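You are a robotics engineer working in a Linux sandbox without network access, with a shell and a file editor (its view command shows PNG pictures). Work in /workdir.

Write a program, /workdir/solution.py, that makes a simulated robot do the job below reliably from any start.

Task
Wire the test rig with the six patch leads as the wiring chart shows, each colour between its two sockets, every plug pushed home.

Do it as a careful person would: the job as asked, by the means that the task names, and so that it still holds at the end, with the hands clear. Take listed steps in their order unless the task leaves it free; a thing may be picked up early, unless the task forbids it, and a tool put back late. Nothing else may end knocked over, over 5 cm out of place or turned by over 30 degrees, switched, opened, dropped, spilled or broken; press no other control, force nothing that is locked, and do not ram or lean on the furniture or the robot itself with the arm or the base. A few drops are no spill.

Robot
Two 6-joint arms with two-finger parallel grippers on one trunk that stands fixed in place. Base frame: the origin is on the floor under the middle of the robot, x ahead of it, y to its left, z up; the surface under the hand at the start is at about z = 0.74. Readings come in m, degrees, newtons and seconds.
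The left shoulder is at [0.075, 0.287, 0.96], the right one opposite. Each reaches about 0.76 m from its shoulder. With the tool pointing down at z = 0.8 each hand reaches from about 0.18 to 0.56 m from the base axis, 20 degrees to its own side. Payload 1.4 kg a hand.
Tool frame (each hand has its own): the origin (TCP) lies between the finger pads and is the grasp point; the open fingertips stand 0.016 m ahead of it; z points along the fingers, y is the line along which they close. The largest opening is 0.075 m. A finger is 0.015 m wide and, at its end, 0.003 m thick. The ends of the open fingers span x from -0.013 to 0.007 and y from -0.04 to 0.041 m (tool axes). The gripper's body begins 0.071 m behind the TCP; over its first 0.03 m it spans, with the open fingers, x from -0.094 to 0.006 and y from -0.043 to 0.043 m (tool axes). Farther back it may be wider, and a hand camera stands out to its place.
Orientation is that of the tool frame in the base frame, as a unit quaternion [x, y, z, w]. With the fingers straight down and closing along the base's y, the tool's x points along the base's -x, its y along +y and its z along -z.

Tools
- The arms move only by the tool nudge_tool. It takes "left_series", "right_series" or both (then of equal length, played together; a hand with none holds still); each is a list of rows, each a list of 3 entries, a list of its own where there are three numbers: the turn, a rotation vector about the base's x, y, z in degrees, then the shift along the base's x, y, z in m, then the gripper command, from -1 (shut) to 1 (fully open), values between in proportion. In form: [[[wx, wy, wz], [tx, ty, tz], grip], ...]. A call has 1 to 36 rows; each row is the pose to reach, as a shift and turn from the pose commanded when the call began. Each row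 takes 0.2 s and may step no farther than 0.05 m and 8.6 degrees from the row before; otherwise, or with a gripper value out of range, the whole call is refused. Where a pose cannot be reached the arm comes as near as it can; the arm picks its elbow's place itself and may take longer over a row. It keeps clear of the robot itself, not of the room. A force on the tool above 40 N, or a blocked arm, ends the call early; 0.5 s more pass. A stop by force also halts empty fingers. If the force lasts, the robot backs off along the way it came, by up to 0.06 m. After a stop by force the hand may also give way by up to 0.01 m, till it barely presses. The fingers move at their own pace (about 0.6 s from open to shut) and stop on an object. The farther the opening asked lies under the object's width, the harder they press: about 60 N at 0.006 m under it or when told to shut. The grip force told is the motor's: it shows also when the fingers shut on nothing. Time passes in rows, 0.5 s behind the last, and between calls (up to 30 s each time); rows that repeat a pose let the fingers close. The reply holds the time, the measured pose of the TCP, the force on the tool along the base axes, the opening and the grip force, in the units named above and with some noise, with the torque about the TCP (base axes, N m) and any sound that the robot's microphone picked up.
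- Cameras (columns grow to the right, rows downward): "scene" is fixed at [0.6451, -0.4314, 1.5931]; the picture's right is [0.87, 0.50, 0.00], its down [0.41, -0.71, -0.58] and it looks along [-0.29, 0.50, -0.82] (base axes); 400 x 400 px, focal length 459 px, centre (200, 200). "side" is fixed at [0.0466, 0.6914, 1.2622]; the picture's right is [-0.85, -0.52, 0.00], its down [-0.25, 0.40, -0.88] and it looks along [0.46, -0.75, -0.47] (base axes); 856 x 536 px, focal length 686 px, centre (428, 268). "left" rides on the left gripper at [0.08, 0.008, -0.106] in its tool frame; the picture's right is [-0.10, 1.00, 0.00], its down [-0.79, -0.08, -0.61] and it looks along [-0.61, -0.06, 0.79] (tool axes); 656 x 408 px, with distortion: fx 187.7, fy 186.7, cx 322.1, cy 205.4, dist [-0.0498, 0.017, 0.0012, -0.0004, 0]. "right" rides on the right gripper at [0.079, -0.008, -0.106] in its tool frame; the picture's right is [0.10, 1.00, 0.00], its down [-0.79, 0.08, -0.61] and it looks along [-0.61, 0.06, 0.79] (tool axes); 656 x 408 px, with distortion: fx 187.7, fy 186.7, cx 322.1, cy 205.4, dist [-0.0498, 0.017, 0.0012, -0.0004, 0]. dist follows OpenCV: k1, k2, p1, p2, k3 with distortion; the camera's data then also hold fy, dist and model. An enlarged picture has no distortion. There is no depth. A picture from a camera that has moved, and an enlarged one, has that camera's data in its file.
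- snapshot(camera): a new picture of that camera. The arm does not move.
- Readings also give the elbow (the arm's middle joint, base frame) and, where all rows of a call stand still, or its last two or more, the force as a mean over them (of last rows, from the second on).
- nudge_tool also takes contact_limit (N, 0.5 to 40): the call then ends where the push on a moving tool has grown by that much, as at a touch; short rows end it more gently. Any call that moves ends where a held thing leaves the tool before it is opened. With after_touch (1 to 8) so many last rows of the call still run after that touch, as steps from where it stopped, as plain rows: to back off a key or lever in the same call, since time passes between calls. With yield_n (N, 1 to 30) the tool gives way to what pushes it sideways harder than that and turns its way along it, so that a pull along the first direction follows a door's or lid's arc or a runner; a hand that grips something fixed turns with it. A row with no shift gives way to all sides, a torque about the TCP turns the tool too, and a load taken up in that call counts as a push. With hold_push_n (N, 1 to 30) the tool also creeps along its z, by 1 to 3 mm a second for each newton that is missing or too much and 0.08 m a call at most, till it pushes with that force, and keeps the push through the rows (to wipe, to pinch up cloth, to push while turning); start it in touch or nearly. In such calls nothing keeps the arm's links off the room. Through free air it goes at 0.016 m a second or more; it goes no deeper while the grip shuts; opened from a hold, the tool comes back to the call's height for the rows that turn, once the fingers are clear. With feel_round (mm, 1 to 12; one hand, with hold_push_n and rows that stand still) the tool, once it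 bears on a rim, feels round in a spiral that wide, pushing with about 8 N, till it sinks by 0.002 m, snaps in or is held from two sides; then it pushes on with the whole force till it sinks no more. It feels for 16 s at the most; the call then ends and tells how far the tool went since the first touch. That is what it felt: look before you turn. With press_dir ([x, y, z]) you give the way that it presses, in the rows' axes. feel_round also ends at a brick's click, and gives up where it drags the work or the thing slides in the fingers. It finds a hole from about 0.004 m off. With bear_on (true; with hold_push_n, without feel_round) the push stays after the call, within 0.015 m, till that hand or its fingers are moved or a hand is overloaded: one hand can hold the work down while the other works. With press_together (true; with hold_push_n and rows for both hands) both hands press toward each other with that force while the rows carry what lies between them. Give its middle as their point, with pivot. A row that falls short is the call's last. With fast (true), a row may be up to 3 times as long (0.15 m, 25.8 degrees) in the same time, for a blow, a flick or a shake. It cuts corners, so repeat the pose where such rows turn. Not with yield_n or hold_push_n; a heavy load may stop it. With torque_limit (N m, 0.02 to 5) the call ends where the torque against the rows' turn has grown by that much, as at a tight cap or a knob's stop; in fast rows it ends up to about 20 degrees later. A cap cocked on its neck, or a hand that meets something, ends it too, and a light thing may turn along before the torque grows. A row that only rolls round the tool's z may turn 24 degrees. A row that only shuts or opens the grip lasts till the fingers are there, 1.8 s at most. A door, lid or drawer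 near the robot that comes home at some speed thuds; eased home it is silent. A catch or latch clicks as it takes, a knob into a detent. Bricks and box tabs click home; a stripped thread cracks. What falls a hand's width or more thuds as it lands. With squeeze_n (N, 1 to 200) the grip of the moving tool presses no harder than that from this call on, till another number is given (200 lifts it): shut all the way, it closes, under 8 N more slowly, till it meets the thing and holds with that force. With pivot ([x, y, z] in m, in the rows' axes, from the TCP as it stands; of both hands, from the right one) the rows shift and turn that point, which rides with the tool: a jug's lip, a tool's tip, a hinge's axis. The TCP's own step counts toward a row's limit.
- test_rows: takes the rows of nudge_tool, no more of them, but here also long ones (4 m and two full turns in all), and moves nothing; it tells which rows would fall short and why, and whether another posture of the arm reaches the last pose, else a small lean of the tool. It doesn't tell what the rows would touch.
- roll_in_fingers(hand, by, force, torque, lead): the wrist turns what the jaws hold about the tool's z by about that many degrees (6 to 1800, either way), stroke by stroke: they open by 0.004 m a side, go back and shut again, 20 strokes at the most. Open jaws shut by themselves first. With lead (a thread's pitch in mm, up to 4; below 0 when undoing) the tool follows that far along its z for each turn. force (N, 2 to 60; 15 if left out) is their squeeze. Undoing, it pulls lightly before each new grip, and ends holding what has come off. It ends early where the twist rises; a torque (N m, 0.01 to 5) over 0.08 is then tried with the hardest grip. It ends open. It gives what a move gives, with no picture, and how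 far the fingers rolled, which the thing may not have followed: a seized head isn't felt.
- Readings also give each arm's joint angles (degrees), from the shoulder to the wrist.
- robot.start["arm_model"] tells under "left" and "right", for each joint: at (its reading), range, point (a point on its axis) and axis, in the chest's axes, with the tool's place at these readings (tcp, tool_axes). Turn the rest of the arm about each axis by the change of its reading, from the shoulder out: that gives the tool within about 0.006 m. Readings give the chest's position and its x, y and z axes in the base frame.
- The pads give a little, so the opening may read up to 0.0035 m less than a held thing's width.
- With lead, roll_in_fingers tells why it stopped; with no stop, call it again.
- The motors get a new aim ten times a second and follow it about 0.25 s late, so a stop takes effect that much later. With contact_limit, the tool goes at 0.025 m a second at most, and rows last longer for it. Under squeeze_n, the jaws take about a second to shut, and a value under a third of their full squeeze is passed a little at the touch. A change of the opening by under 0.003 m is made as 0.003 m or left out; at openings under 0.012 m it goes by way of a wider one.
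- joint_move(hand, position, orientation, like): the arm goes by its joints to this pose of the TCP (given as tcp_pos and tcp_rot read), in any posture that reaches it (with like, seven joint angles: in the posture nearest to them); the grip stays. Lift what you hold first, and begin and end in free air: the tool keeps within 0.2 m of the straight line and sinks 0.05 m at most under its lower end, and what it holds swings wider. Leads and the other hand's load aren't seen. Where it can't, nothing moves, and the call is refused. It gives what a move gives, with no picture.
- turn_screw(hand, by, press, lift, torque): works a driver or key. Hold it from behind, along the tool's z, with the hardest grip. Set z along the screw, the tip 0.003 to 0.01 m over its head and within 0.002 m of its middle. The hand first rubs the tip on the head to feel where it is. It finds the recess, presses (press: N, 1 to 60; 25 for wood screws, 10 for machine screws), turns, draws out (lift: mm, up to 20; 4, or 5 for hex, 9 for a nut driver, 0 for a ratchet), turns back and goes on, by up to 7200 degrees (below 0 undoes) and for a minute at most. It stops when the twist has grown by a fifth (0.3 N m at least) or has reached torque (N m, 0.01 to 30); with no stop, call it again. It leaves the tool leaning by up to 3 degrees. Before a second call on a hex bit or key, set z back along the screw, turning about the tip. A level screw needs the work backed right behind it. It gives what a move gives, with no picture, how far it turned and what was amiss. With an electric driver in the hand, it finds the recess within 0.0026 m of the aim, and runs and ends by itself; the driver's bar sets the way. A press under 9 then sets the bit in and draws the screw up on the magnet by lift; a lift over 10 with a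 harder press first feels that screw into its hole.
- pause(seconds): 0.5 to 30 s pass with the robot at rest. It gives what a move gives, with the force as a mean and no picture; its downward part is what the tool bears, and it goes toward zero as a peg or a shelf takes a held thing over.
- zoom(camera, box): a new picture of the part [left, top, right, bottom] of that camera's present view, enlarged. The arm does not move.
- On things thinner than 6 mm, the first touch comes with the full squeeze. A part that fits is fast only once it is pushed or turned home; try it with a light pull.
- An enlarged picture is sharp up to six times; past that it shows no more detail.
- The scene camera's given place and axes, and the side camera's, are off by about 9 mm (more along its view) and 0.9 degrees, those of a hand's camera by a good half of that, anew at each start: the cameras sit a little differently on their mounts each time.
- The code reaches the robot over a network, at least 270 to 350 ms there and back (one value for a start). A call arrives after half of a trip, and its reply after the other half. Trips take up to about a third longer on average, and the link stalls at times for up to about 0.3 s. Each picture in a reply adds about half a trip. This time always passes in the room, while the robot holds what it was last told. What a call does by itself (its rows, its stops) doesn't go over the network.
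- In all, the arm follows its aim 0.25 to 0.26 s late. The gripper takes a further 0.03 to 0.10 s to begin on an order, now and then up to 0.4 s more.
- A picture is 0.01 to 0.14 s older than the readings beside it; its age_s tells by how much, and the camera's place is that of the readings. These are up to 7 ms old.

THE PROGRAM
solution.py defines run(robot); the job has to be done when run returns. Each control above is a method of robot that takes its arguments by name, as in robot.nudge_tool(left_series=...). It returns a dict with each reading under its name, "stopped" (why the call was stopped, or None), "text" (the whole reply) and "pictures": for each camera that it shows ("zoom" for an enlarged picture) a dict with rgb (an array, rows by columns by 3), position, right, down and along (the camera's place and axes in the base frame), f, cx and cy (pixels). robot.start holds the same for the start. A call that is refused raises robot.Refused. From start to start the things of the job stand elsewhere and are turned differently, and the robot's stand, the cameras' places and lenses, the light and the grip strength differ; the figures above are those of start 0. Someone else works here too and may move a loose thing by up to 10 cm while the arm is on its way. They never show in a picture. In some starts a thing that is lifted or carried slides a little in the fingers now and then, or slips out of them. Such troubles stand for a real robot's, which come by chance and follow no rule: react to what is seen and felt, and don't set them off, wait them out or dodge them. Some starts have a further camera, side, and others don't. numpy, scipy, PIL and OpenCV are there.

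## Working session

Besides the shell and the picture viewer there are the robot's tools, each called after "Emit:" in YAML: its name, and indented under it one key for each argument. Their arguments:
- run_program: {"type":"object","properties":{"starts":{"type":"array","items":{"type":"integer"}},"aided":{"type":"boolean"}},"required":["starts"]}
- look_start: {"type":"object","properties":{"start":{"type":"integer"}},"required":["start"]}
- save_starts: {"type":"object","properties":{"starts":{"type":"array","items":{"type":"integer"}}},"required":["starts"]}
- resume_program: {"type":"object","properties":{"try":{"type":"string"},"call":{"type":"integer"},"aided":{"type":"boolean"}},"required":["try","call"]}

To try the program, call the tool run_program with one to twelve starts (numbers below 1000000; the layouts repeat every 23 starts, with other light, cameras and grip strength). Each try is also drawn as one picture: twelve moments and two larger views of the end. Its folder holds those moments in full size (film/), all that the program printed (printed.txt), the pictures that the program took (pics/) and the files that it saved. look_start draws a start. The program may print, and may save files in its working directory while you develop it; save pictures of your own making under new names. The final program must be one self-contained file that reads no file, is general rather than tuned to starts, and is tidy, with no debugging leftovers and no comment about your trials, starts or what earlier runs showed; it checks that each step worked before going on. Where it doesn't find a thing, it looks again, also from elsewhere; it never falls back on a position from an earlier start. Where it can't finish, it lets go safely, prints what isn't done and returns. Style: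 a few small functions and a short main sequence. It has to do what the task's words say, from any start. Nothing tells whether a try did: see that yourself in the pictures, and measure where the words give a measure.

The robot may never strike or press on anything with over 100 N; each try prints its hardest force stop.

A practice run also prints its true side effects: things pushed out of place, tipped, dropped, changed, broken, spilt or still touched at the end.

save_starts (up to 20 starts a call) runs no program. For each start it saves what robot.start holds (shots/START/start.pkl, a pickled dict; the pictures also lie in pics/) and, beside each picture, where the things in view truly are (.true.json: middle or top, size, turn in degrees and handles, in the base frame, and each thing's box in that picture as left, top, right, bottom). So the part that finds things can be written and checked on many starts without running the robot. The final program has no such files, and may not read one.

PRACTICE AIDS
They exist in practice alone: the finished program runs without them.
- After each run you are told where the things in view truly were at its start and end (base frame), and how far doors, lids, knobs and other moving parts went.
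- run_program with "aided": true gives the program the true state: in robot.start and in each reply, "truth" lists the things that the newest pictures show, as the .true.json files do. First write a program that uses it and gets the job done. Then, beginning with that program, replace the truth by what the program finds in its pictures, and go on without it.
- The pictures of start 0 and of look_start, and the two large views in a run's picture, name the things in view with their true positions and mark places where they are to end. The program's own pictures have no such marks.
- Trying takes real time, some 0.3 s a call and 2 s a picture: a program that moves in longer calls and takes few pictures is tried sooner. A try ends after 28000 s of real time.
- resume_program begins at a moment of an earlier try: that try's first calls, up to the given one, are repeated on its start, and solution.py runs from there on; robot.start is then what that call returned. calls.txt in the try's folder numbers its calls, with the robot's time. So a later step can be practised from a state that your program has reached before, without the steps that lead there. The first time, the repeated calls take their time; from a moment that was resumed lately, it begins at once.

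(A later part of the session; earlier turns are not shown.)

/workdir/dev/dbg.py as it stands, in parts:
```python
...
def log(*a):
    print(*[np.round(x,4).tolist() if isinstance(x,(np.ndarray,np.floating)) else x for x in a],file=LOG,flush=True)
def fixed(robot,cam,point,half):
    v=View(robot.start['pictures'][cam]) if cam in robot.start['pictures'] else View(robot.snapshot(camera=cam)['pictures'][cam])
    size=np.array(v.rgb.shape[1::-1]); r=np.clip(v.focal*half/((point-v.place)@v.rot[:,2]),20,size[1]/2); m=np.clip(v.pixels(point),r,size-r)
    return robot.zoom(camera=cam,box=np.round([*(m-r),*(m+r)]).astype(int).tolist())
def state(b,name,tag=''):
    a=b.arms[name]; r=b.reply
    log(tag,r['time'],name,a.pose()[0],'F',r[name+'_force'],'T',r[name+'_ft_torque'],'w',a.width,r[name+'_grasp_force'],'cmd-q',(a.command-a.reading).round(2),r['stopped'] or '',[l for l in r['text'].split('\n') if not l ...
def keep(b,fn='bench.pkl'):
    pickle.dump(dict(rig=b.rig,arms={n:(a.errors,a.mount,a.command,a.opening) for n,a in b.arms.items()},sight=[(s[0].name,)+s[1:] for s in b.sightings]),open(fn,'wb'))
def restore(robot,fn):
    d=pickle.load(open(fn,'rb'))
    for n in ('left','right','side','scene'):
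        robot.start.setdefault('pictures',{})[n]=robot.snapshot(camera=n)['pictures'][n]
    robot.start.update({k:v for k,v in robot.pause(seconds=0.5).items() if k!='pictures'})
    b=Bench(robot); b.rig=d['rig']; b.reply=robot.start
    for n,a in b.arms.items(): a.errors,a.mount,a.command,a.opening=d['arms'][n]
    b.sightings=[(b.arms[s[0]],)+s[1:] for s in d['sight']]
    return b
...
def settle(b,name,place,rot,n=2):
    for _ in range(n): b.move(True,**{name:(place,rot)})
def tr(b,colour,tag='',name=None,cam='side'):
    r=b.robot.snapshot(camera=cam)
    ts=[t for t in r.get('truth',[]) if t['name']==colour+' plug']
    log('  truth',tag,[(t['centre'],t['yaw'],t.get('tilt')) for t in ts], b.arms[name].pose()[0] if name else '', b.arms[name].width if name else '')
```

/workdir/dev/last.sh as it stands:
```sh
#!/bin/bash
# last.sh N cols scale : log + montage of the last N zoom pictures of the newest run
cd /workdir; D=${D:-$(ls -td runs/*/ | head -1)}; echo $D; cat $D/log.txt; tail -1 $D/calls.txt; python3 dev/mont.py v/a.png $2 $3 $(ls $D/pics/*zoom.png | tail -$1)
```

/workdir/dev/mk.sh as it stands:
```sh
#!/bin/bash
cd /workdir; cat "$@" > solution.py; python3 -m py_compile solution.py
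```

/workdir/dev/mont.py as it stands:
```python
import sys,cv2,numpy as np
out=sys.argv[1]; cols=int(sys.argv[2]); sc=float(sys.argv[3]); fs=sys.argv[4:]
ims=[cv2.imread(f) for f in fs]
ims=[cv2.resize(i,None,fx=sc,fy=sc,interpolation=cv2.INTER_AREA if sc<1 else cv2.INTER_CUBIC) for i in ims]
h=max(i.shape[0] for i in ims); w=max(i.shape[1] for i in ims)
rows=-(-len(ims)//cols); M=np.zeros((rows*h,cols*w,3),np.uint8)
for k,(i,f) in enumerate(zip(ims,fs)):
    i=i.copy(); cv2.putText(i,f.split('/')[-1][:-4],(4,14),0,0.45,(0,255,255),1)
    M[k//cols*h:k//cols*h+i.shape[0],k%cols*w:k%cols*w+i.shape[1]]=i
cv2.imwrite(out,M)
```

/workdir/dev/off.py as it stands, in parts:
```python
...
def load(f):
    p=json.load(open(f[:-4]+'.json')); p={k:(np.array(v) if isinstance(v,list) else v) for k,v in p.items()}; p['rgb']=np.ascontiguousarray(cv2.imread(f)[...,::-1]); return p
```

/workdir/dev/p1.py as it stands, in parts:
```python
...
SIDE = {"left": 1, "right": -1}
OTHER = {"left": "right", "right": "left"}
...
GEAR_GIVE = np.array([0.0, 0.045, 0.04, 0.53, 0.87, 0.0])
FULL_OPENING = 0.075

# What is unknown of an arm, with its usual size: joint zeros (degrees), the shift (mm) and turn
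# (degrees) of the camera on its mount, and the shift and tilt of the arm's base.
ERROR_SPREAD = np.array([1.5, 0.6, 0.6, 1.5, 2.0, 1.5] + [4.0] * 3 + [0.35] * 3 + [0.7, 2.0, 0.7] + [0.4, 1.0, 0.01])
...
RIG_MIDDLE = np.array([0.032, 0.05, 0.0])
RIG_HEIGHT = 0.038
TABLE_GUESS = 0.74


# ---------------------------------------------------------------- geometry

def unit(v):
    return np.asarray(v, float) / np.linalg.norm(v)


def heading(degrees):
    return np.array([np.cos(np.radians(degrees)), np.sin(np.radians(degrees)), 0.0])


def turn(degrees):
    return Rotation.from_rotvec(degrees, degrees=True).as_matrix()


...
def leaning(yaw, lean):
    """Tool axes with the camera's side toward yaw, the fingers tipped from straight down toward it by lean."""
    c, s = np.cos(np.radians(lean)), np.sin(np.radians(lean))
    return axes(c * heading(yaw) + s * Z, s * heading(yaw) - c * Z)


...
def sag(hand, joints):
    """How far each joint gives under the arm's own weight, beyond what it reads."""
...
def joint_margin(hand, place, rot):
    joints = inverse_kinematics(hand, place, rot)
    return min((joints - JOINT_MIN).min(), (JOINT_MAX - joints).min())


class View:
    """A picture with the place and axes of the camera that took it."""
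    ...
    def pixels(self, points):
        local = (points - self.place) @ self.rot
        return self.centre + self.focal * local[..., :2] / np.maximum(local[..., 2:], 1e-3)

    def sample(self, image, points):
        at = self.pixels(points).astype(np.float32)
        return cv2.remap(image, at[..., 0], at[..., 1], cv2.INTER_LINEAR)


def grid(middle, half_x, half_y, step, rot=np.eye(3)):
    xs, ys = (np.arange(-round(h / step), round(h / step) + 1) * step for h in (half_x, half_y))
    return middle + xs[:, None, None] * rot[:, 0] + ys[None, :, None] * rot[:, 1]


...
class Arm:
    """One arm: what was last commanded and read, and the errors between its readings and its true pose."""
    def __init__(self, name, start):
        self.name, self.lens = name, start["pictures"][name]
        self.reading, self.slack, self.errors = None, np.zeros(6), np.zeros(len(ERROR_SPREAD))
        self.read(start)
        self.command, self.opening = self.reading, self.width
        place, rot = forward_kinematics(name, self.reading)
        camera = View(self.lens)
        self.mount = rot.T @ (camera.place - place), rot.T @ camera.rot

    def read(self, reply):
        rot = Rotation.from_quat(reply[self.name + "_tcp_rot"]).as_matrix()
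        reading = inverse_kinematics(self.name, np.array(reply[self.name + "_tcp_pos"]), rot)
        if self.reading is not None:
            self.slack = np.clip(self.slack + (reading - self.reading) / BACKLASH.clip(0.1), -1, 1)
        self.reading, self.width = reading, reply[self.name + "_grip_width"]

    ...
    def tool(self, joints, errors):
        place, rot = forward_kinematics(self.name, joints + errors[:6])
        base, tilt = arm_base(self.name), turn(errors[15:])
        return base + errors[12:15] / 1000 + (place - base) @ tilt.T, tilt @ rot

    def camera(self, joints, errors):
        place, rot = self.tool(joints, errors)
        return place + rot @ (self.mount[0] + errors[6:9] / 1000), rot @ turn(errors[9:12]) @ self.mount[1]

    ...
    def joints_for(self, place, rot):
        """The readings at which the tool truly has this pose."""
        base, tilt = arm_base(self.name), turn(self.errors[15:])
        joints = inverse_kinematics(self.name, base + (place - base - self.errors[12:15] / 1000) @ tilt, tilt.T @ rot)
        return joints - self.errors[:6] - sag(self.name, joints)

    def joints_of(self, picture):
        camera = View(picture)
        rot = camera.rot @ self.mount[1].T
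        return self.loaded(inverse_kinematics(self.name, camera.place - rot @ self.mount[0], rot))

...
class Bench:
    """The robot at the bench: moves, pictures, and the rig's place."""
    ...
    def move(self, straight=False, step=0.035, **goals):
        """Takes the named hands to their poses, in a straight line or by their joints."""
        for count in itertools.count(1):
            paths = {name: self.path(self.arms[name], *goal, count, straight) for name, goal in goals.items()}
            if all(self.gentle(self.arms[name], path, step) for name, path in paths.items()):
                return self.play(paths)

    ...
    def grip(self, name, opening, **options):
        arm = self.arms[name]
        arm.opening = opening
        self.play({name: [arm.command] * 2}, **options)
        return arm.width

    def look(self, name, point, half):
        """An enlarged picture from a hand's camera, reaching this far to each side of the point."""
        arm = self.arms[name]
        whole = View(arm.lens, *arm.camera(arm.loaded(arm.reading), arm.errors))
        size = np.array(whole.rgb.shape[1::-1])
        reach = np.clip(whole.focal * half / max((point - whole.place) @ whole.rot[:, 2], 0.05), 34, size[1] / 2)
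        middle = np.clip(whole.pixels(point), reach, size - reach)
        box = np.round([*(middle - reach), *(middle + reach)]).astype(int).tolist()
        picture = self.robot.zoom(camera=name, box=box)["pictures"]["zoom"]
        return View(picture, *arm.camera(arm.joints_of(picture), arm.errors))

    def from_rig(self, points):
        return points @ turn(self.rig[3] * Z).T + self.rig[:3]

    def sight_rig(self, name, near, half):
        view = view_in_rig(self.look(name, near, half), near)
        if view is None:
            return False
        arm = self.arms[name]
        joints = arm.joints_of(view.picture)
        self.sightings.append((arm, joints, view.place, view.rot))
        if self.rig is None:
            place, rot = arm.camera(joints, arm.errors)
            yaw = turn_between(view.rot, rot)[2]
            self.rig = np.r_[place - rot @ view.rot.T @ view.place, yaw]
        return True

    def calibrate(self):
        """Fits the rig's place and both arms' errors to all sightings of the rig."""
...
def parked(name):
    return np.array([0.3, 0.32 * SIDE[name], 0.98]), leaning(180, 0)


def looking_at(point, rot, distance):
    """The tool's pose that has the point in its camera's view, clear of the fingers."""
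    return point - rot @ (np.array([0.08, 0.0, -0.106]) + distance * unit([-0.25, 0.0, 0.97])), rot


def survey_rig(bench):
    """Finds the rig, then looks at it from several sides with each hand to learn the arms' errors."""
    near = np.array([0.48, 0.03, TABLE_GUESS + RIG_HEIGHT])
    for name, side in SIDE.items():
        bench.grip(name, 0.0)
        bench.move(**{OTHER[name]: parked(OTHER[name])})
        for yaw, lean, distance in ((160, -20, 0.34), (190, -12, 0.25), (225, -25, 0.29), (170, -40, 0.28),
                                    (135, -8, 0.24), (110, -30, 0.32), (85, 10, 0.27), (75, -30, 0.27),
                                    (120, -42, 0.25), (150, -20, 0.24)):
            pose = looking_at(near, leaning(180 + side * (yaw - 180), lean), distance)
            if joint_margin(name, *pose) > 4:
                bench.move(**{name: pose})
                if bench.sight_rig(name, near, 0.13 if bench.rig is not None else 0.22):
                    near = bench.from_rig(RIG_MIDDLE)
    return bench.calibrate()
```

View /workdir/v/a.png

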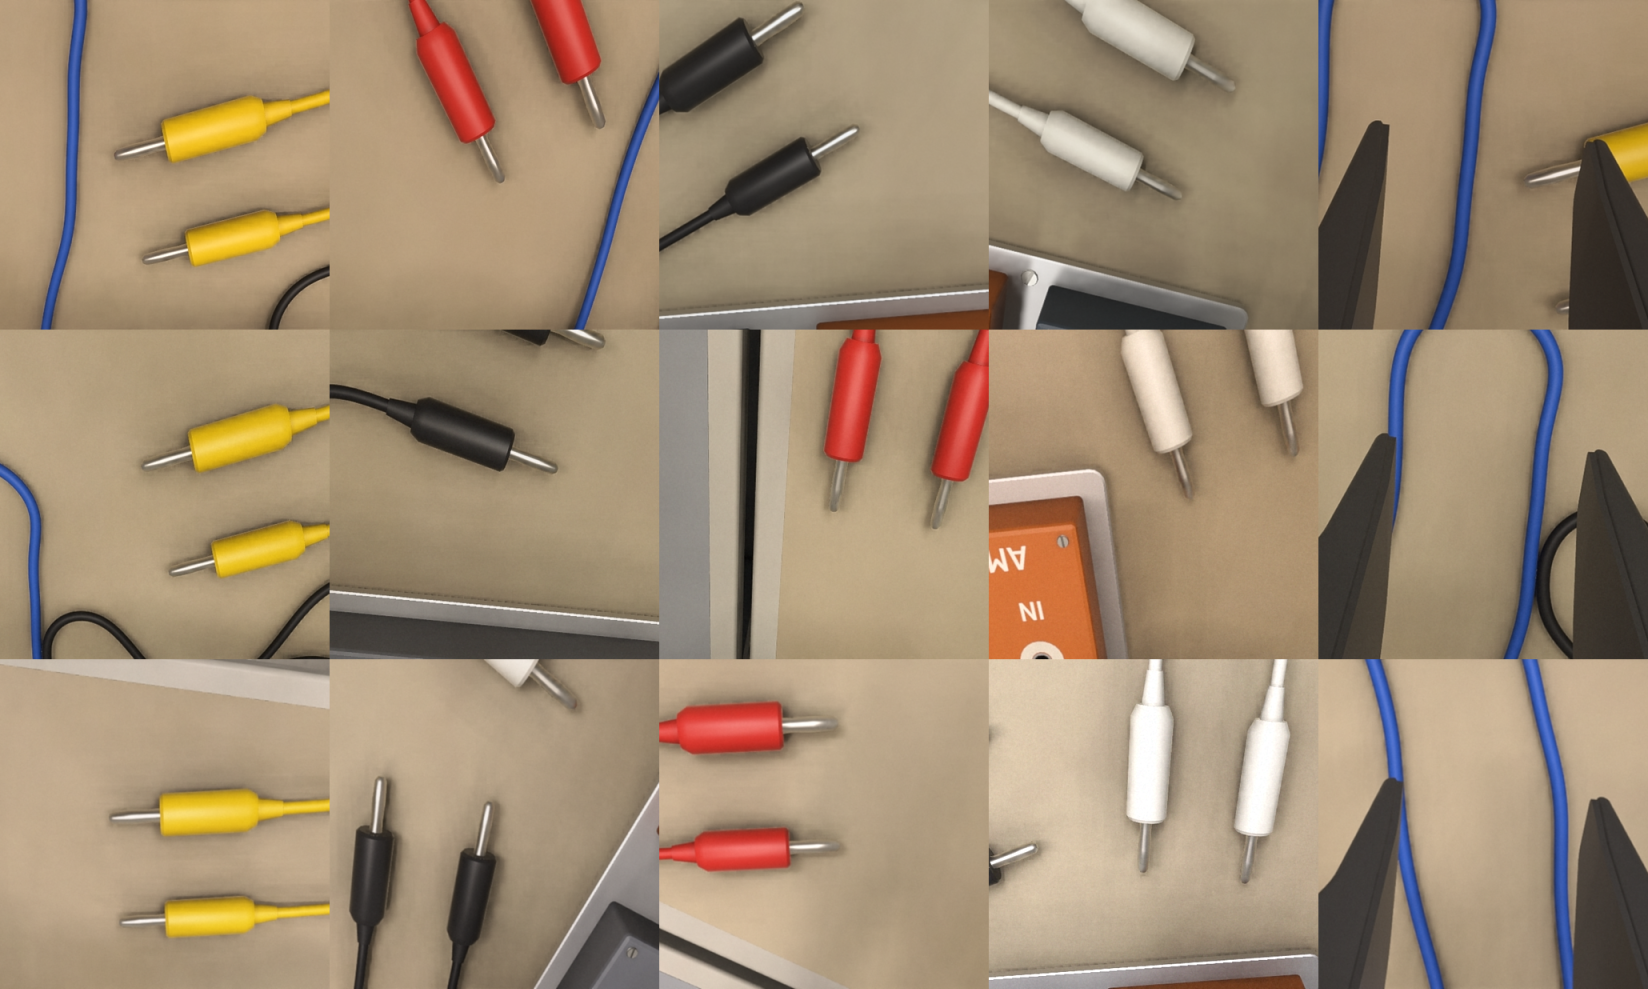

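```bash
cd /workdir && python3 - <<'E'
s=open('dev/p1.py').read()
i=s.index('def survey_rig')
s=s[:i]+'''def above_things(place, rot, level):
    """Whether the fingertips, the gripper's body and the camera all stay above this level."""
    return (place + HAND_CORNERS @ rot.T)[:, 2].min() > level


def survey_poses(arm, point, count):
    """Poses that see the point from postures as unlike each other as can be."""
    poses = []
    for yaw, lean, tilt, distance in itertools.product(range(0, 360, 15), range(-45, 31, 15), (-22, 0, 22), (0.24, 0.31)):
        place, rot = looking_at(point, leaning(yaw, lean) @ turn(tilt * X), distance)
        corners = place + HAND_CORNERS @ rot.T
        if joint_margin(arm.name, place, rot) > 6 and corners[:, 2].min() > 0.85 and corners[:, 0].max() < point[0] + 0.1:
            poses.append((place, rot))
    joints, chosen = np.array([arm.joints_for(*pose) for pose in poses]), [arm.reading]
    for _ in range(count):
        gaps = np.linalg.norm((joints[:, None] - chosen) * [1.5, 1, 1, 1, 1, 0.6], axis=2)
        chosen.append(joints[gaps.min(axis=1).argmax()])
    chosen = sorted(chosen[1:], key=lambda q: q[5] * SIDE[arm.name])
    return [arm.tool(q + sag(arm.name, q), arm.errors) for q in chosen]


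def survey_rig(bench):
    """Finds the rig, then looks at it from several sides with each hand to learn the arms' errors."""
    near = np.array([0.48, 0.03, TABLE_GUESS + RIG_HEIGHT])
    for name, side in SIDE.items():
        bench.grip(name, 0.0)
        bench.move(**{OTHER[name]: parked(OTHER[name])})
        bench.move(**{name: looking_at(near, leaning(180 - side * 20, -20), 0.34)})
        if bench.sight_rig(name, near, 0.22):
            near = bench.from_rig(RIG_MIDDLE)
        for pose in survey_poses(bench.arms[name], near, 7):
            bench.move(**{name: pose})
            bench.sight_rig(name, near, 0.14)
    return bench.calibrate()
'''
s=s.replace('''FULL_OPENING = 0.075
''','''FULL_OPENING = 0.075
HAND_CORNERS = np.array([[0.005, 0.0, 0.016], [-0.094, -0.043, -0.071], [-0.094, 0.043, -0.071], [0.11, 0.0, -0.1]])
''')
s=s.replace('''        self.sightings.append((arm, joints, view.place, view.rot))
''','''        self.sightings.append((arm, joints, view.place, view.rot))
        grey = np.median(view.sample(view.rgb, GREY_PATCH), axis=(0, 1)) / GREY_PATCH_COLOUR
        arm.casts.append(grey / grey[1])
''')
s=s.replace('''        self.reading, self.slack, self.errors = None, np.zeros(6), np.zeros(len(ERROR_SPREAD))
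''','''        self.reading, self.slack, self.errors = None, np.zeros(6), np.zeros(len(ERROR_SPREAD))
        self.casts = []
''')
s=s.replace('''TABLE_GUESS = 0.74
''','''TABLE_GUESS = 0.74
GREY_PATCH = np.array([[(x, y, 0.0) for y in (-0.058, -0.02, 0.02, 0.058)] for x in (-0.006, 0.0, 0.006, 0.012)])
GREY_PATCH_COLOUR = np.array([0.53, 0.54, 0.58])
''')
s=s.replace('''        return View(picture, *arm.camera(arm.joints_of(picture), arm.errors))''','''        if arm.casts:
            picture["rgb"] = (picture["rgb"] / np.median(arm.casts, axis=0)).astype(np.float32)
        return View(picture, *arm.camera(arm.joints_of(picture), arm.errors))''')
s=s.replace("arm.casts.append(grey / grey[1])","arm.casts.append(grey / grey[1] * (np.median(arm.casts, axis=0) if arm.casts else 1))")
open('dev/p1.py','w').write(s)
s=open('dev/dbg.py').read()
s=s.replace("a.command,a.opening) for","a.command,a.opening,a.casts) for").replace("a.command,a.opening=d['arms'][n]","a.command,a.opening,a.casts=d['arms'][n]")
open('dev/dbg.py','w').write(s)
E
cat > dev/p2.py <<'E'


# ---------------------------------------------------------------- finding plugs

# A plug: its pin, and the radius of its body at distances behind the body's front.
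PIN_LENGTH, PLUG_RADIUS, BODY_LENGTH = 0.016, 0.00625, 0.03
PROFILE = np.array([[0.0, 0.00625], [0.027, 0.00625], [0.03, 0.0045], [0.0301, 0.0033], [0.038, 0.0023]])

# The leads' colours as ranges of hue (degrees), saturation and brightness.
COLOURS = {
    "red": ((-25, 12), (0.5, 2), (40, 999)), "orange": ((16, 36), (0.62, 2), (60, 999)),
    "yellow": ((40, 68), (0.52, 2), (60, 999)), "blue": ((200, 250), (0.45, 2), (45, 999)),
    "white": ((-999, 999), (-1, 0.15), (140, 999)), "black": ((-999, 999), (-1, 0.6), (-99, 75)),
}


def likeness(rgb, colour):
    """From 0 to 1, how much each pixel has this lead's colour."""
    hsv = cv2.cvtColor(cv2.GaussianBlur(rgb.astype(np.float32), (0, 0), 0.8), cv2.COLOR_RGB2HSV)
    hsv[..., 0] = (hsv[..., 0] + 60) % 360 - 60
    low, high = np.array(COLOURS[colour], np.float32).T
    return np.clip(0.5 + np.minimum(hsv - low, high - hsv) / np.float32([6, 0.1, 40]), 0, 1).min(axis=2)


def plug_template(degrees, step):
    """A lying plug seen from above: 1 on it, below 0 beside it, with the body's middle in the middle."""
    points = grid(np.zeros(3), 0.026, 0.026, step)
    behind, aside = BODY_LENGTH / 2 - points @ heading(degrees), abs(points @ heading(degrees + 90))
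    inside = (behind > 0) & (behind < 0.04) & (aside < np.interp(behind, *PROFILE.T))
    near = (behind > -0.008) & (behind < 0.038) & (aside < PLUG_RADIUS + 0.004) & ~inside
    return (inside / inside.sum() - near / near.sum()).astype(np.float32)


def lying_plugs(view, colour, middle, half):
    """The plugs of this colour that lie level round this point, as (match, front, direction), best first."""
    step, angles = 0.001, np.arange(0, 360, 10)
    points = grid(middle, half, half, step)
    seen = view.sample(likeness(view.rgb, colour), points)
    matches = np.array([cv2.filter2D(seen, -1, plug_template(angle, step)) for angle in angles])
    best = matches.max(axis=0)
    peaks = np.argwhere((best == cv2.dilate(best, np.ones((17, 17)))) & (best > 0.55))
    found = [(best[i, j], points[i, j], heading(angles[matches[:, i, j].argmax()])) for i, j in peaks]
    return sorted(((match, point + way * BODY_LENGTH / 2, way) for match, point, way in found), key=lambda f: -f[0])


def outline(front, way, eye):
    """Points on the outline of a plug's body as seen from the eye, and their outward normals."""
    aside = unit(np.cross(way, eye - front))
    toward, onward = np.cross(aside, way), unit(np.cross(eye - front, aside))
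    facing = way @ unit(eye - front)
    points, normals = [], []
    for side in (aside, -aside):
        for behind in np.linspace(0.002, 0.025, 12):
            points.append(front - behind * way + PLUG_RADIUS * side)
            normals.append(side)
        for part in (0.45, 0.55, 0.65, 0.75):
            rest = np.sqrt(1 - part ** 2)
            points.append(front + PLUG_RADIUS * (part * side - np.sign(facing) * rest * toward))
            normals.append(unit(rest * onward + abs(facing) * part * side))
    return np.array(points), np.array(normals)


def edges(view, seen, points, normals, reach):
    """Planes through the camera and the colour's edge near each point, and how sharp each edge is."""
    offsets = np.arange(-reach - 0.0012, reach + 0.00121, 0.0001)
    rows = view.sample(seen, points[:, None] + offsets[:, None] * normals[:, None])
    drop = cv2.filter2D(rows, -1, np.float32(np.linspace(1, -1, 2).repeat(12)[None] / 12))[:, 12:-11]
    found = points + (offsets[12:-11][drop.argmax(axis=1), None] - 0.00005) * normals
    rays = (found - view.place) / np.linalg.norm(found - view.place, axis=1)[:, None]
    return normals - rays * np.sum(normals * rays, axis=1)[:, None], np.clip(2 * drop.max(axis=1) - 0.6, 0, 1)


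def fit_plug(views, colour, front, way, known):
    """The plug's front and direction that fit its outline in the views, and the share of outline found.

    known(front, way) gives further misfits, in mm, for what is known of the plug beforehand."""
    seen = [likeness(view.rgb, colour) for view in views]
    for reach in (0.004, 0.0025, 0.0012):
        found = [edges(view, image, *outline(front, way, view.place), reach) for view, image in zip(views, seen)]

        def gaps(values):
            return [1000 * np.sum((outline(values[:3], unit(values[3:]), view.place)[0] - view.place) * planes, axis=1)
                    for view, (planes, _) in zip(views, found)]

        def misfit(values):
            parts = [np.arcsinh(3 * gap) / 3 * sharp for gap, (_, sharp) in zip(gaps(values), found)]
            return np.concatenate(parts + [known(values[:3], unit(values[3:])), 20 * (values - np.r_[front, 0.03 * way])])

        values = least_squares(misfit, np.r_[front, 0.03 * way], method="lm", max_nfev=100).x
        front, way = values[:3], unit(values[3:])
    return front, way, np.mean([(abs(gap) < 0.6) & (sharp > 0.3) for gap, (_, sharp) in zip(gaps(values), found)])
E
cat > dev/t8.py <<'E'
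import pickle,cv2,numpy as np,time
exec(open('dev/p1.py').read()); exec(open('dev/p2.py').read())
ims=[]
for s in (0,2,4):
    data,fing,tops=pickle.load(open(f'runs/009_start{s}/data.pkl','rb'))
    seen=set()
    for t in tops:
        if t[1] in seen: continue
        seen.add(t[1]); pic=dict(t[2]); rgb=pic['rgb'].astype(np.float32)
        tab=np.median(rgb,axis=(0,1))/np.array([0.73,0.66,0.56]); pic['rgb']=(rgb/(tab/tab[1])).astype(np.float32)
        v=View(pic); d=v.rot@np.r_[(np.array([328,206])-v.centre)/v.focal,1]; z=0.746
        mid=v.place+d*(z-v.place[2])/d[2]
        t0=time.time(); c=lying_plugs(v,t[1],mid,0.07); t1=time.time()
        im=np.ascontiguousarray(np.clip(pic['rgb'],0,255).astype(np.uint8))
        for m,f,u in c:
            f,u,q=fit_plug([v],t[1],f,u,lambda f,u:[3000*(f[2]-z),100*u[2]])
            print(s,t[1],round(m,2),f.round(4),u.round(3),q,round(t1-t0,2),round(time.time()-t1,2))
            for p in v.pixels(np.vstack([outline(f,u,v.place)[0],f+u*PIN_LENGTH,f-u*0.03,f-u*0.038])): cv2.circle(im,tuple(np.round(p).astype(int)),1,(0,255,0),-1)
        ims.append(im[:,122:534])
while len(ims)%4: ims.append(ims[0]*0)
M=np.vstack([np.hstack(ims[i:i+4]) for i in range(0,len(ims),4)])
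cv2.imwrite('v/a.png',M[...,::-1])
E
python3 dev/t8.py
```

```text
0 yellow 0.93 [ 0.321  -0.1518  0.746 ] [ 0.315 -0.949 -0.   ] 1.0 0.08 0.05
0 yellow 0.9 [ 0.3544 -0.1406  0.746 ] [ 0.31  -0.951 -0.   ] 1.0 0.08 0.1
0 red 0.91 [ 0.36   -0.2785  0.746 ] [0.844 0.536 0.   ] 1.0 0.07 0.05
0 red 0.59 [ 0.3415 -0.2493  0.746 ] [ 0.845  0.535 -0.   ] 0.84375 0.07 0.1
0 black 0.88 [0.3155 0.0479 0.746 ] [-0.367  0.93   0.   ] 0.96875 0.07 0.06
0 black 0.85 [0.3476 0.0607 0.746 ] [-0.372  0.928  0.   ] 1.0 0.07 0.12
0 white 0.86 [0.509  0.1781 0.746 ] [ 0.974 -0.225  0.   ] 0.84375 0.07 0.08
0 white 0.77 [0.5169 0.2116 0.746 ] [ 0.972 -0.237  0.   ] 0.84375 0.07 0.14
2 yellow 0.91 [ 0.2745 -0.1283  0.746 ] [ 0.379 -0.926  0.   ] 1.0 0.06 0.07
2 yellow 0.91 [ 0.3061 -0.1155  0.746 ] [ 0.383 -0.924  0.   ] 1.0 0.06 0.13
2 black 0.8 [ 0.3494 -0.0169  0.746 ] [0.2  0.98 0.  ] 1.0 0.06 0.08
2 red 0.9 [ 0.4974 -0.2886  0.746 ] [ 1.    -0.024  0.   ] 1.0 0.06 0.22
2 red 0.84 [ 0.4964 -0.322   0.746 ] [ 0.999 -0.036  0.   ] 1.0 0.06 0.35
2 white 0.78 [0.3731 0.1444 0.746 ] [-0.965 -0.261  0.   ] 0.75 0.06 0.1
2 white 0.62 [0.4105 0.1295 0.746 ] [-0.022  1.     0.   ] 0.625 0.06 0.15
4 yellow 0.93 [0.2847 0.0403 0.746 ] [ 0.161 -0.987  0.   ] 1.0 0.06 0.04
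4 yellow 0.92 [0.3183 0.0466 0.746 ] [ 0.159 -0.987  0.   ] 1.0 0.06 0.09
4 black 0.81 [0.409  0.0957 0.746 ] [-0.267  0.964  0.   ] 0.96875 0.06 0.11
4 black 0.78 [0.376 0.087 0.746] [-0.263  0.965 -0.   ] 0.59375 0.06 0.17
4 red 0.93 [ 0.5349 -0.2136  0.746 ] [0.874 0.486 0.   ] 1.0 0.06 0.05
4 red 0.91 [ 0.5516 -0.2434  0.746 ] [0.878 0.479 0.   ] 1.0 0.06 0.11
4 white 0.91 [0.3945 0.1661 0.746 ] [ 0.986 -0.165  0.   ] 1.0 0.06 0.05
4 white 0.89 [0.3884 0.1311 0.746 ] [ 0.986 -0.164 -0.   ] 1.0 0.06 0.09
```

View /workdir/v/a.png

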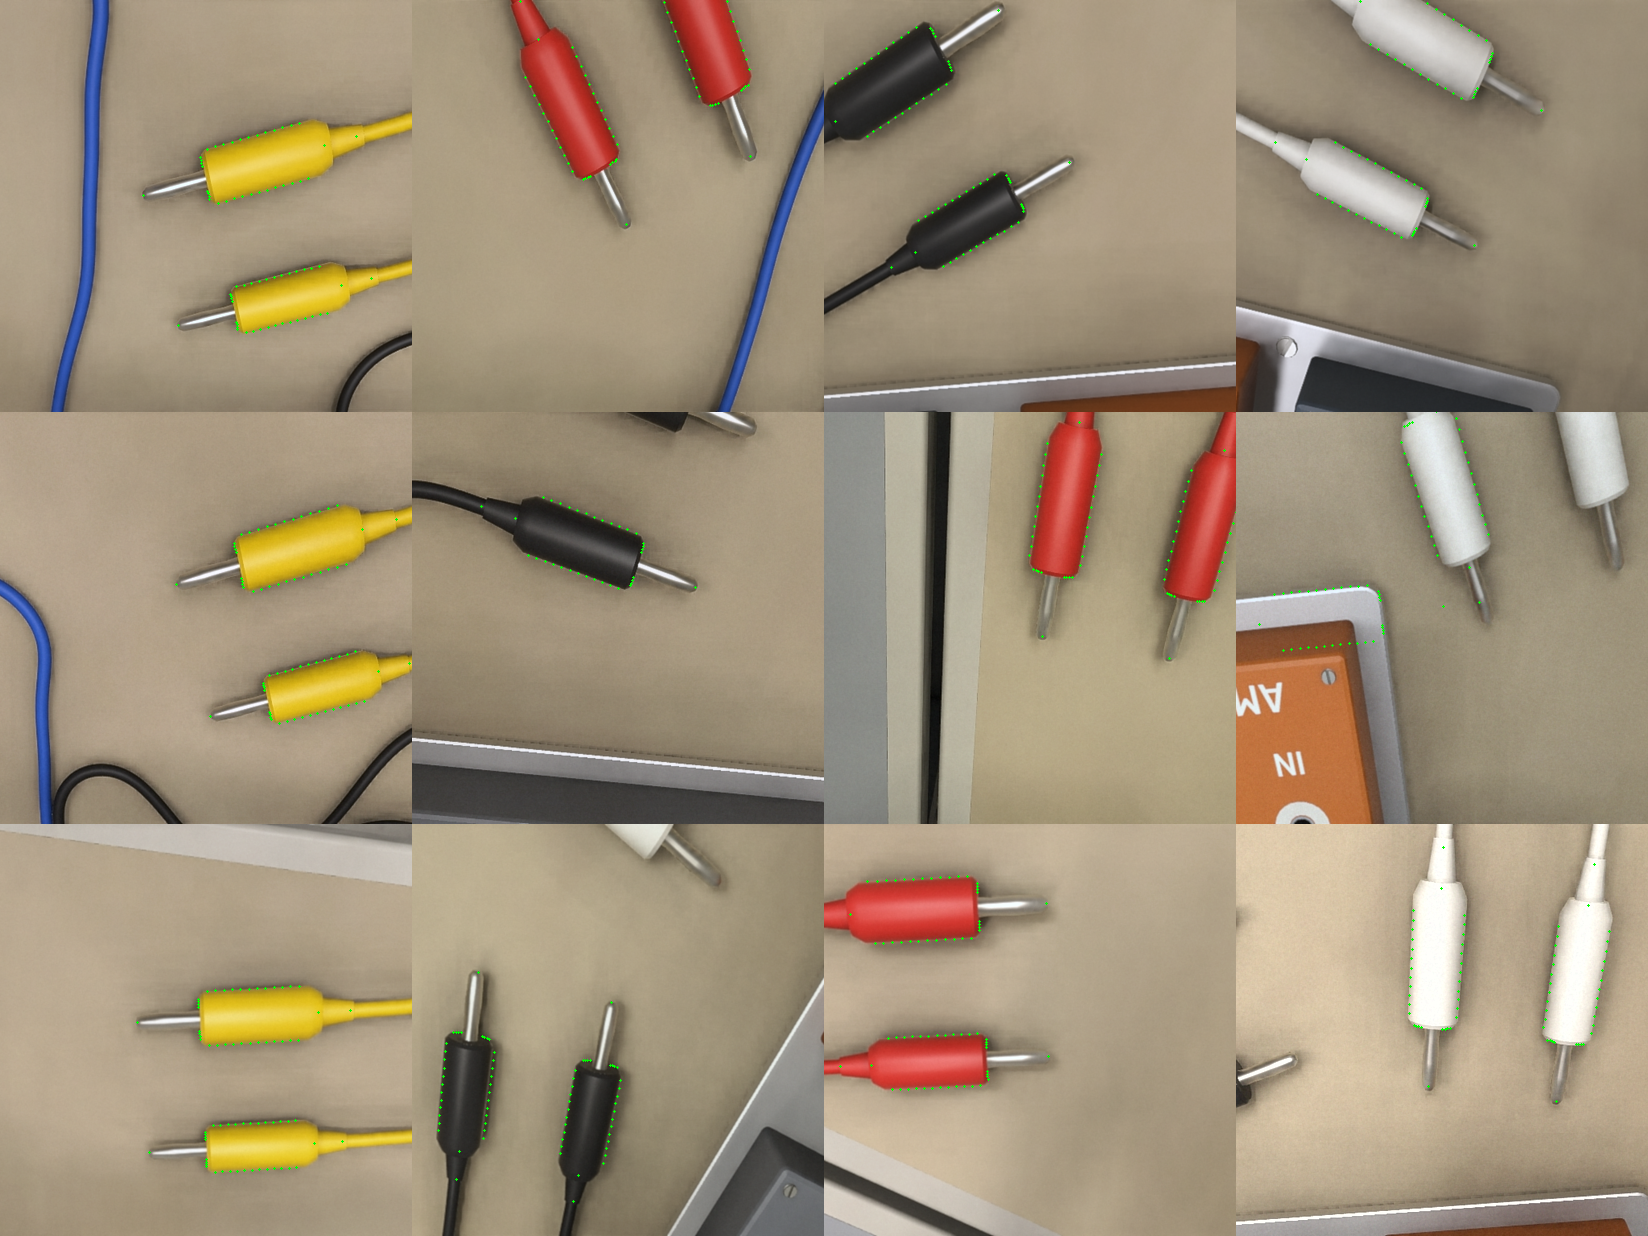

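```bash
cd /workdir && cat >> dev/dbg.py <<'E'
def level(b): return b.rig[2]-RIG_HEIGHT+PLUG_RADIUS
def qfind(b,name,colour,near,half=0.08,move=True):
    near=np.array([near[0],near[1],level(b)]); z=level(b)
    if move:
        poses=[looking_at(near,leaning(180+SIDE[name]*y,l),0.22) for y in (0,-30,30,-60) for l in (-10,-25,5)]
        b.move(**{name:max(poses,key=lambda p:min(joint_margin(name,*p),15))})
    v=b.look(name,near,half); out=[]
    for m,f,u in lying_plugs(v,colour,near,half):
        out.append(fit_plug([v],colour,f,u,lambda f,u:[3000*(f[2]-z),100*u[2]]))
    log('found',[(f.round(4).tolist(),u.round(2).tolist(),q) for f,u,q in out])
    return out
def watch(b,name,point,yaws=None,leans=(-45,-35,-55),dist=0.26):
    yaws=yaws or (110,100,120,90,130,140)
    for y in yaws:
        for l in leans:
            p=looking_at(point,leaning(180+SIDE[name]*(y-180),l),dist)
            if joint_margin(name,*p)>4 and above_things(*p,0.775):
                b.move(**{name:p}); return True
    log('no watch pose')
E
cat > dev/e8.py <<'E'
def run(robot):
    b=Bench(robot); t=time.time()
    log('fit',survey_rig(b),len(b.sightings),'rig',b.rig,time.time()-t,[np.round(a.casts,2) for a in b.arms.values()])
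    b.move(right=parked('right'),left=parked('left')); keep(b)
    for back in (0.032,0.035,0.039,0.046):
        f,u,q=min(qfind(b,'right','yellow',(0.33,-0.13)),key=lambda p:p[0][0])
        R=leaning(np.degrees(np.arctan2(u[1],u[0])),0); P=f-u*(back+0.005); P[2]=level(b)-PLUG_RADIUS+0.0175
        b.grip('right',0.02)
        b.move(right=(P+0.03*Z,R))
        settle(b,'right',P,R); state(b,'right',P)
        b.look('right',f-0.025*u,0.04)
        b.grip('right',0.0); state(b,'right','shut')
        b.move(True,right=(P+0.09*Z,R)); tr(b,'yellow',back,'right')
        b.look('right',b.arms['right'].pose()[0]-0.02*Z,0.05); fixed(robot,'side',b.arms['right'].pose()[0]-0.02*Z,0.06); fixed(robot,'scene',b.arms['right'].pose()[0]-0.02*Z,0.06)
        b.move(True,right=(P+0.025*Z,R)); b.move(True,right=(P+0.0*Z,R)); tr(b,'yellow','down','right')
        b.grip('right',0.02); b.move(True,right=(P+0.05*Z,R)); b.grip('right',0)
    log(time.time()-t)
E
dev/mk.sh dev/p1.py dev/p2.py dev/dbg.py dev/e8.py; cat > dev/t9.py <<'E'
import pickle
exec(open('dev/p1.py').read())
st=pickle.load(open('shots/0/start.pkl','rb'))
for n in SIDE:
    a=Arm(n,st)
    for near in ([0.47,-0.01,0.778],[0.56,0.15,0.778],[0.46,-0.1,0.778]):
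        ps=survey_poses(a,np.array(near),7)
        print(n,near); 
        for p in ps: print('  ',p[0].round(2),a.joints_for(*p).round())
E
python3 dev/t9.py | head -26
```

```text
left [0.47, -0.01, 0.778]
   [0.5  0.08 0.87] [ -12.   56.   58.   74.  -36. -108.]
   [ 0.4  -0.06  0.88] [-58.  56.  51.  70.  49. -66.]
   [ 0.39 -0.    0.88] [-52.  20. 115.   9.  37. -60.]
   [0.4  0.12 0.91] [-17.   5. 126.   7. -31.  11.]
   [ 0.38 -0.06  0.94] [-62.  50.  50.  81.  30.  87.]
   [ 0.38 -0.01  0.87] [-59.  24. 116.  13.  27. 104.]
   [0.49 0.07 0.88] [-16.  45.  71.  62. -49. 109.]
left [0.56, 0.15, 0.778]
   [0.51 0.23 0.87] [  6.  30. 106.  21. -30. -96.]
   [0.56 0.22 0.89] [  2.  64.  33.  77. -26. -47.]
   [0.41 0.15 0.91] [-28.  -1. 134.   1.  21. -40.]
   [0.46 0.25 0.91] [  2.   6. 125.  10. -34.  56.]
   [0.52 0.29 0.91] [ 11.  36.  79.  60. -49. 105.]
   [0.47 0.13 0.87] [-36.  22. 120.   8.  24. 111.]
   [0.49 0.06 0.93] [-45.  52.  52.  82.  36. 112.]
left [0.46, -0.1, 0.778]
   [ 0.47 -0.05  0.89] [ -32.   63.   31.   81.  -15. -107.]
   [ 0.32 -0.14  0.91] [-71.  60.  36.  78.  49. -62.]
   [ 0.32 -0.06  0.91] [-62.  15. 114.  12.  34. -56.]
   [0.39 0.03 0.91] [-37.   8. 125.  -0. -18.  37.]
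   [ 0.48 -0.02  0.88] [-27.  47.  68.  51. -48.  93.]
   [ 0.37 -0.1   0.87] [-66.  39.  92.  27.  30.  96.]
   [ 0.41 -0.11  0.89] [-58.  63.  31.  81.  15. 107.]
right [0.47, -0.01, 0.778]
   [ 0.5  -0.1   0.87] [  9.  56.  59.  75.  36. 105.]
```

Emit:
run_program:
  starts: [0]
  aided: true

```text
start 0: the program ran to its end; ended at 181 s after 113 calls; force stops 0; side effects: none; picture: runs/010_start0/film.png
truly, at the start (base frame, m): red patch lead middle [0.254, -0.335, 0.742]; red plug middle [0.354, -0.288, 0.746], turned 124.0 degrees; red plug middle [0.335, -0.259, 0.746], turned 124.0 degrees; orange patch lead middle [0.279, 0.238, 0.742]; orange plug middle [0.39, 0.243, 0.746], turned 101.0 degrees; orange plug middle [0.383, 0.276, 0.746], turned 101.0 degrees; black patch lead middle [0.371, -0.047, 0.744]; black plug middle [0.353, 0.063, 0.746], turned -157.0 degrees; black plug middle [0.322, 0.049, 0.746], turned -157.0 degrees; yellow patch lead middle [0.298, -0.048, 0.742]; yellow plug middle [0.319, -0.157, 0.746], turned 20.0 degrees; yellow plug middle [0.351, -0.145, 0.746], turned 20.0 degrees; white patch lead middle [0.397, 0.208, 0.742]; white plug middle [0.501, 0.18, 0.746], turned 78.0 degrees; white plug middle [0.508, 0.214, 0.746], turned 78.0 degrees; blue patch lead middle [0.347, -0.213, 0.742]
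truly, at the end (base frame, m): red patch lead middle [0.254, -0.335, 0.742]; red plug middle [0.354, -0.288, 0.746], turned 124.0 degrees; red plug middle [0.335, -0.259, 0.746], turned 124.0 degrees; orange patch lead middle [0.279, 0.238, 0.742]; orange plug middle [0.39, 0.243, 0.746], turned 101.0 degrees; orange plug middle [0.383, 0.276, 0.746], turned 101.0 degrees; black patch lead middle [0.371, -0.047, 0.744]; black plug middle [0.353, 0.063, 0.746], turned -157.0 degrees; black plug middle [0.322, 0.049, 0.746], turned -157.0 degrees; yellow patch lead middle [0.284, -0.056, 0.742]; yellow plug middle [0.313, -0.161, 0.746], turned 27.0 degrees; yellow plug middle [0.351, -0.147, 0.746], turned 30.0 degrees; white patch lead middle [0.397, 0.208, 0.742]; white plug middle [0.501, 0.18, 0.746], turned 78.0 degrees; white plug middle [0.508, 0.214, 0.746], turned 78.0 degrees; blue patch lead middle [0.347, -0.213, 0.742]
```

```bash
cd /workdir && dev/last.sh 20 5 0.5
```

```text
runs/010_start0/
fit 0.7382 16 rig [0.4422, -0.0634, 0.7781, -0.2336] 43.94664812088013 [array([[1.02, 1.  , 0.95],
       [1.03, 1.  , 0.95],
       [1.02, 1.  , 0.95],
       [1.02, 1.  , 0.94],
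       [1.02, 1.  , 0.95],
       [1.03, 1.  , 0.95],
       [1.02, 1.  , 0.95],
       [1.03, 1.  , 0.94]]), array([[1.08, 1.  , 0.92],
       [1.08, 1.  , 0.9 ],
       [1.07, 1.  , 0.91],
       [1.08, 1.  , 0.91],
       [1.07, 1.  , 0.91],
       [1.07, 1.  , 0.91],
       [1.08, 1.  , 0.91],
       [1.08, 1.  , 0.9 ]])]
found [([0.3162, -0.1658, 0.7463], [0.34, -0.94, 0.0], np.float64(1.0)), ([0.3486, -0.1543, 0.7463], [0.34, -0.94, 0.0], np.float64(1.0))]
[0.3038, -0.131, 0.7576] 88.8 right [0.3021, -0.1327, 0.7583] F [-0.3, 2.2, 1.1] T [-0.04, 0.0, -0.01] w 0.0199 0.1 cmd-q [-0.08, 0.17, 0.34, -1.11, 0.2, -0.36]  
shut 90.8 right [0.303, -0.1322, 0.7584] F [1.0, 1.8, 0.5] T [-0.07, 0.0, -0.03] w 0.0103 59.6 cmd-q [-0.07, 0.12, 0.43, -1.01, 0.28, -0.19]  
  truth 0.032 [([0.32, -0.156, 0.835], 21.0, 90), ([0.355, -0.144, 0.746], 20.0, 90)] [0.3037, -0.1321, 0.8476] 0.0103
  truth down [([0.317, -0.158, 0.746], 20.0, 90), ([0.351, -0.145, 0.746], 20.0, 90)] [0.3017, -0.1338, 0.7583] 0.0105
found [([0.3141, -0.1674, 0.7463], [0.36, -0.93, 0.0], np.float64(1.0)), ([0.3488, -0.1543, 0.7463], [0.34, -0.94, 0.0], np.float64(1.0))]
[0.2998, -0.1301, 0.7576] 114.7 right [0.2992, -0.131, 0.7582] F [0.1, -0.5, 1.4] T [-0.03, 0.03, -0.01] w 0.0199 0.1 cmd-q [-0.15, 0.3, -0.15, -1.25, 0.51, -0.41]  
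shut 116.7 right [0.3008, -0.1294, 0.7583] F [-1.6, -0.4, 2.4] T [-0.01, -0.02, -0.02] w 0.0 60.6 cmd-q [-0.18, 0.34, -0.1, -0.75, 0.51, -0.44]  
  truth 0.035 [([0.318, -0.158, 0.833], 22.0, 88), ([0.355, -0.144, 0.746], 20.0, 90)] [0.2996, -0.1306, 0.846] 0.0
  truth down [([0.315, -0.16, 0.746], 21.0, 90), ([0.351, -0.145, 0.746], 20.0, 90)] [0.2981, -0.1322, 0.758] 0.0
found [([0.349, -0.1545, 0.7463], [0.34, -0.94, 0.0], np.float64(1.0)), ([0.313, -0.1691, 0.7463], [0.39, -0.92, 0.0], np.float64(1.0))]
[0.296, -0.1285, 0.7576] 140.9 right [0.2954, -0.1311, 0.7585] F [1.3, 1.4, 0.7] T [-0.05, 0.03, -0.06] w 0.0199 0.0 cmd-q [0.31, -0.09, 0.36, -1.2, 0.52, 0.26]  
shut 142.9 right [0.2958, -0.1302, 0.7586] F [-0.7, -0.2, 0.7] T [-0.07, 0.0, 0.0] w 0.0008 60.0 cmd-q [0.15, -0.14, 0.47, -1.13, 0.61, 0.1]  
  truth 0.039 [([0.315, -0.159, 0.833], 25.0, 88), ([0.355, -0.144, 0.746], 23.0, 90)] [0.2951, -0.1301, 0.8466] 0.0008
  truth down [([0.314, -0.16, 0.746], 23.0, 90), ([0.351, -0.146, 0.746], 23.0, 90)] [0.2949, -0.1307, 0.7581] 0.0008
found [([0.3493, -0.1549, 0.7463], [0.38, -0.92, 0.0], np.float64(1.0)), ([0.3118, -0.1693, 0.7463], [0.42, -0.91, -0.0], np.float64(1.0))]
[0.2905, -0.1229, 0.7576] 166.7 right [0.2893, -0.1252, 0.7583] F [1.7, 1.8, 1.0] T [0.0, 0.08, 0.01] w 0.0199 0.0 cmd-q [-0.05, -0.2, 0.57, -1.16, -0.05, -0.31]  
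shut 168.7 right [0.2897, -0.1248, 0.7581] F [0.5, 0.5, 0.0] T [-0.01, 0.05, -0.03] w 0.0011 59.9 cmd-q [0.0, -0.22, 0.55, -1.01, -0.07, -0.17]  
  truth 0.046 [([0.313, -0.16, 0.834], 25.0, 89), ([0.356, -0.144, 0.746], 26.0, 90)] [0.29, -0.1234, 0.8471] 0.0011
  truth down [([0.313, -0.161, 0.746], 25.0, 90), ([0.351, -0.147, 0.746], 30.0, 90)] [0.2894, -0.1252, 0.7582] 0.0011
143.61633825302124
113 180.5 s nudge_tool
```

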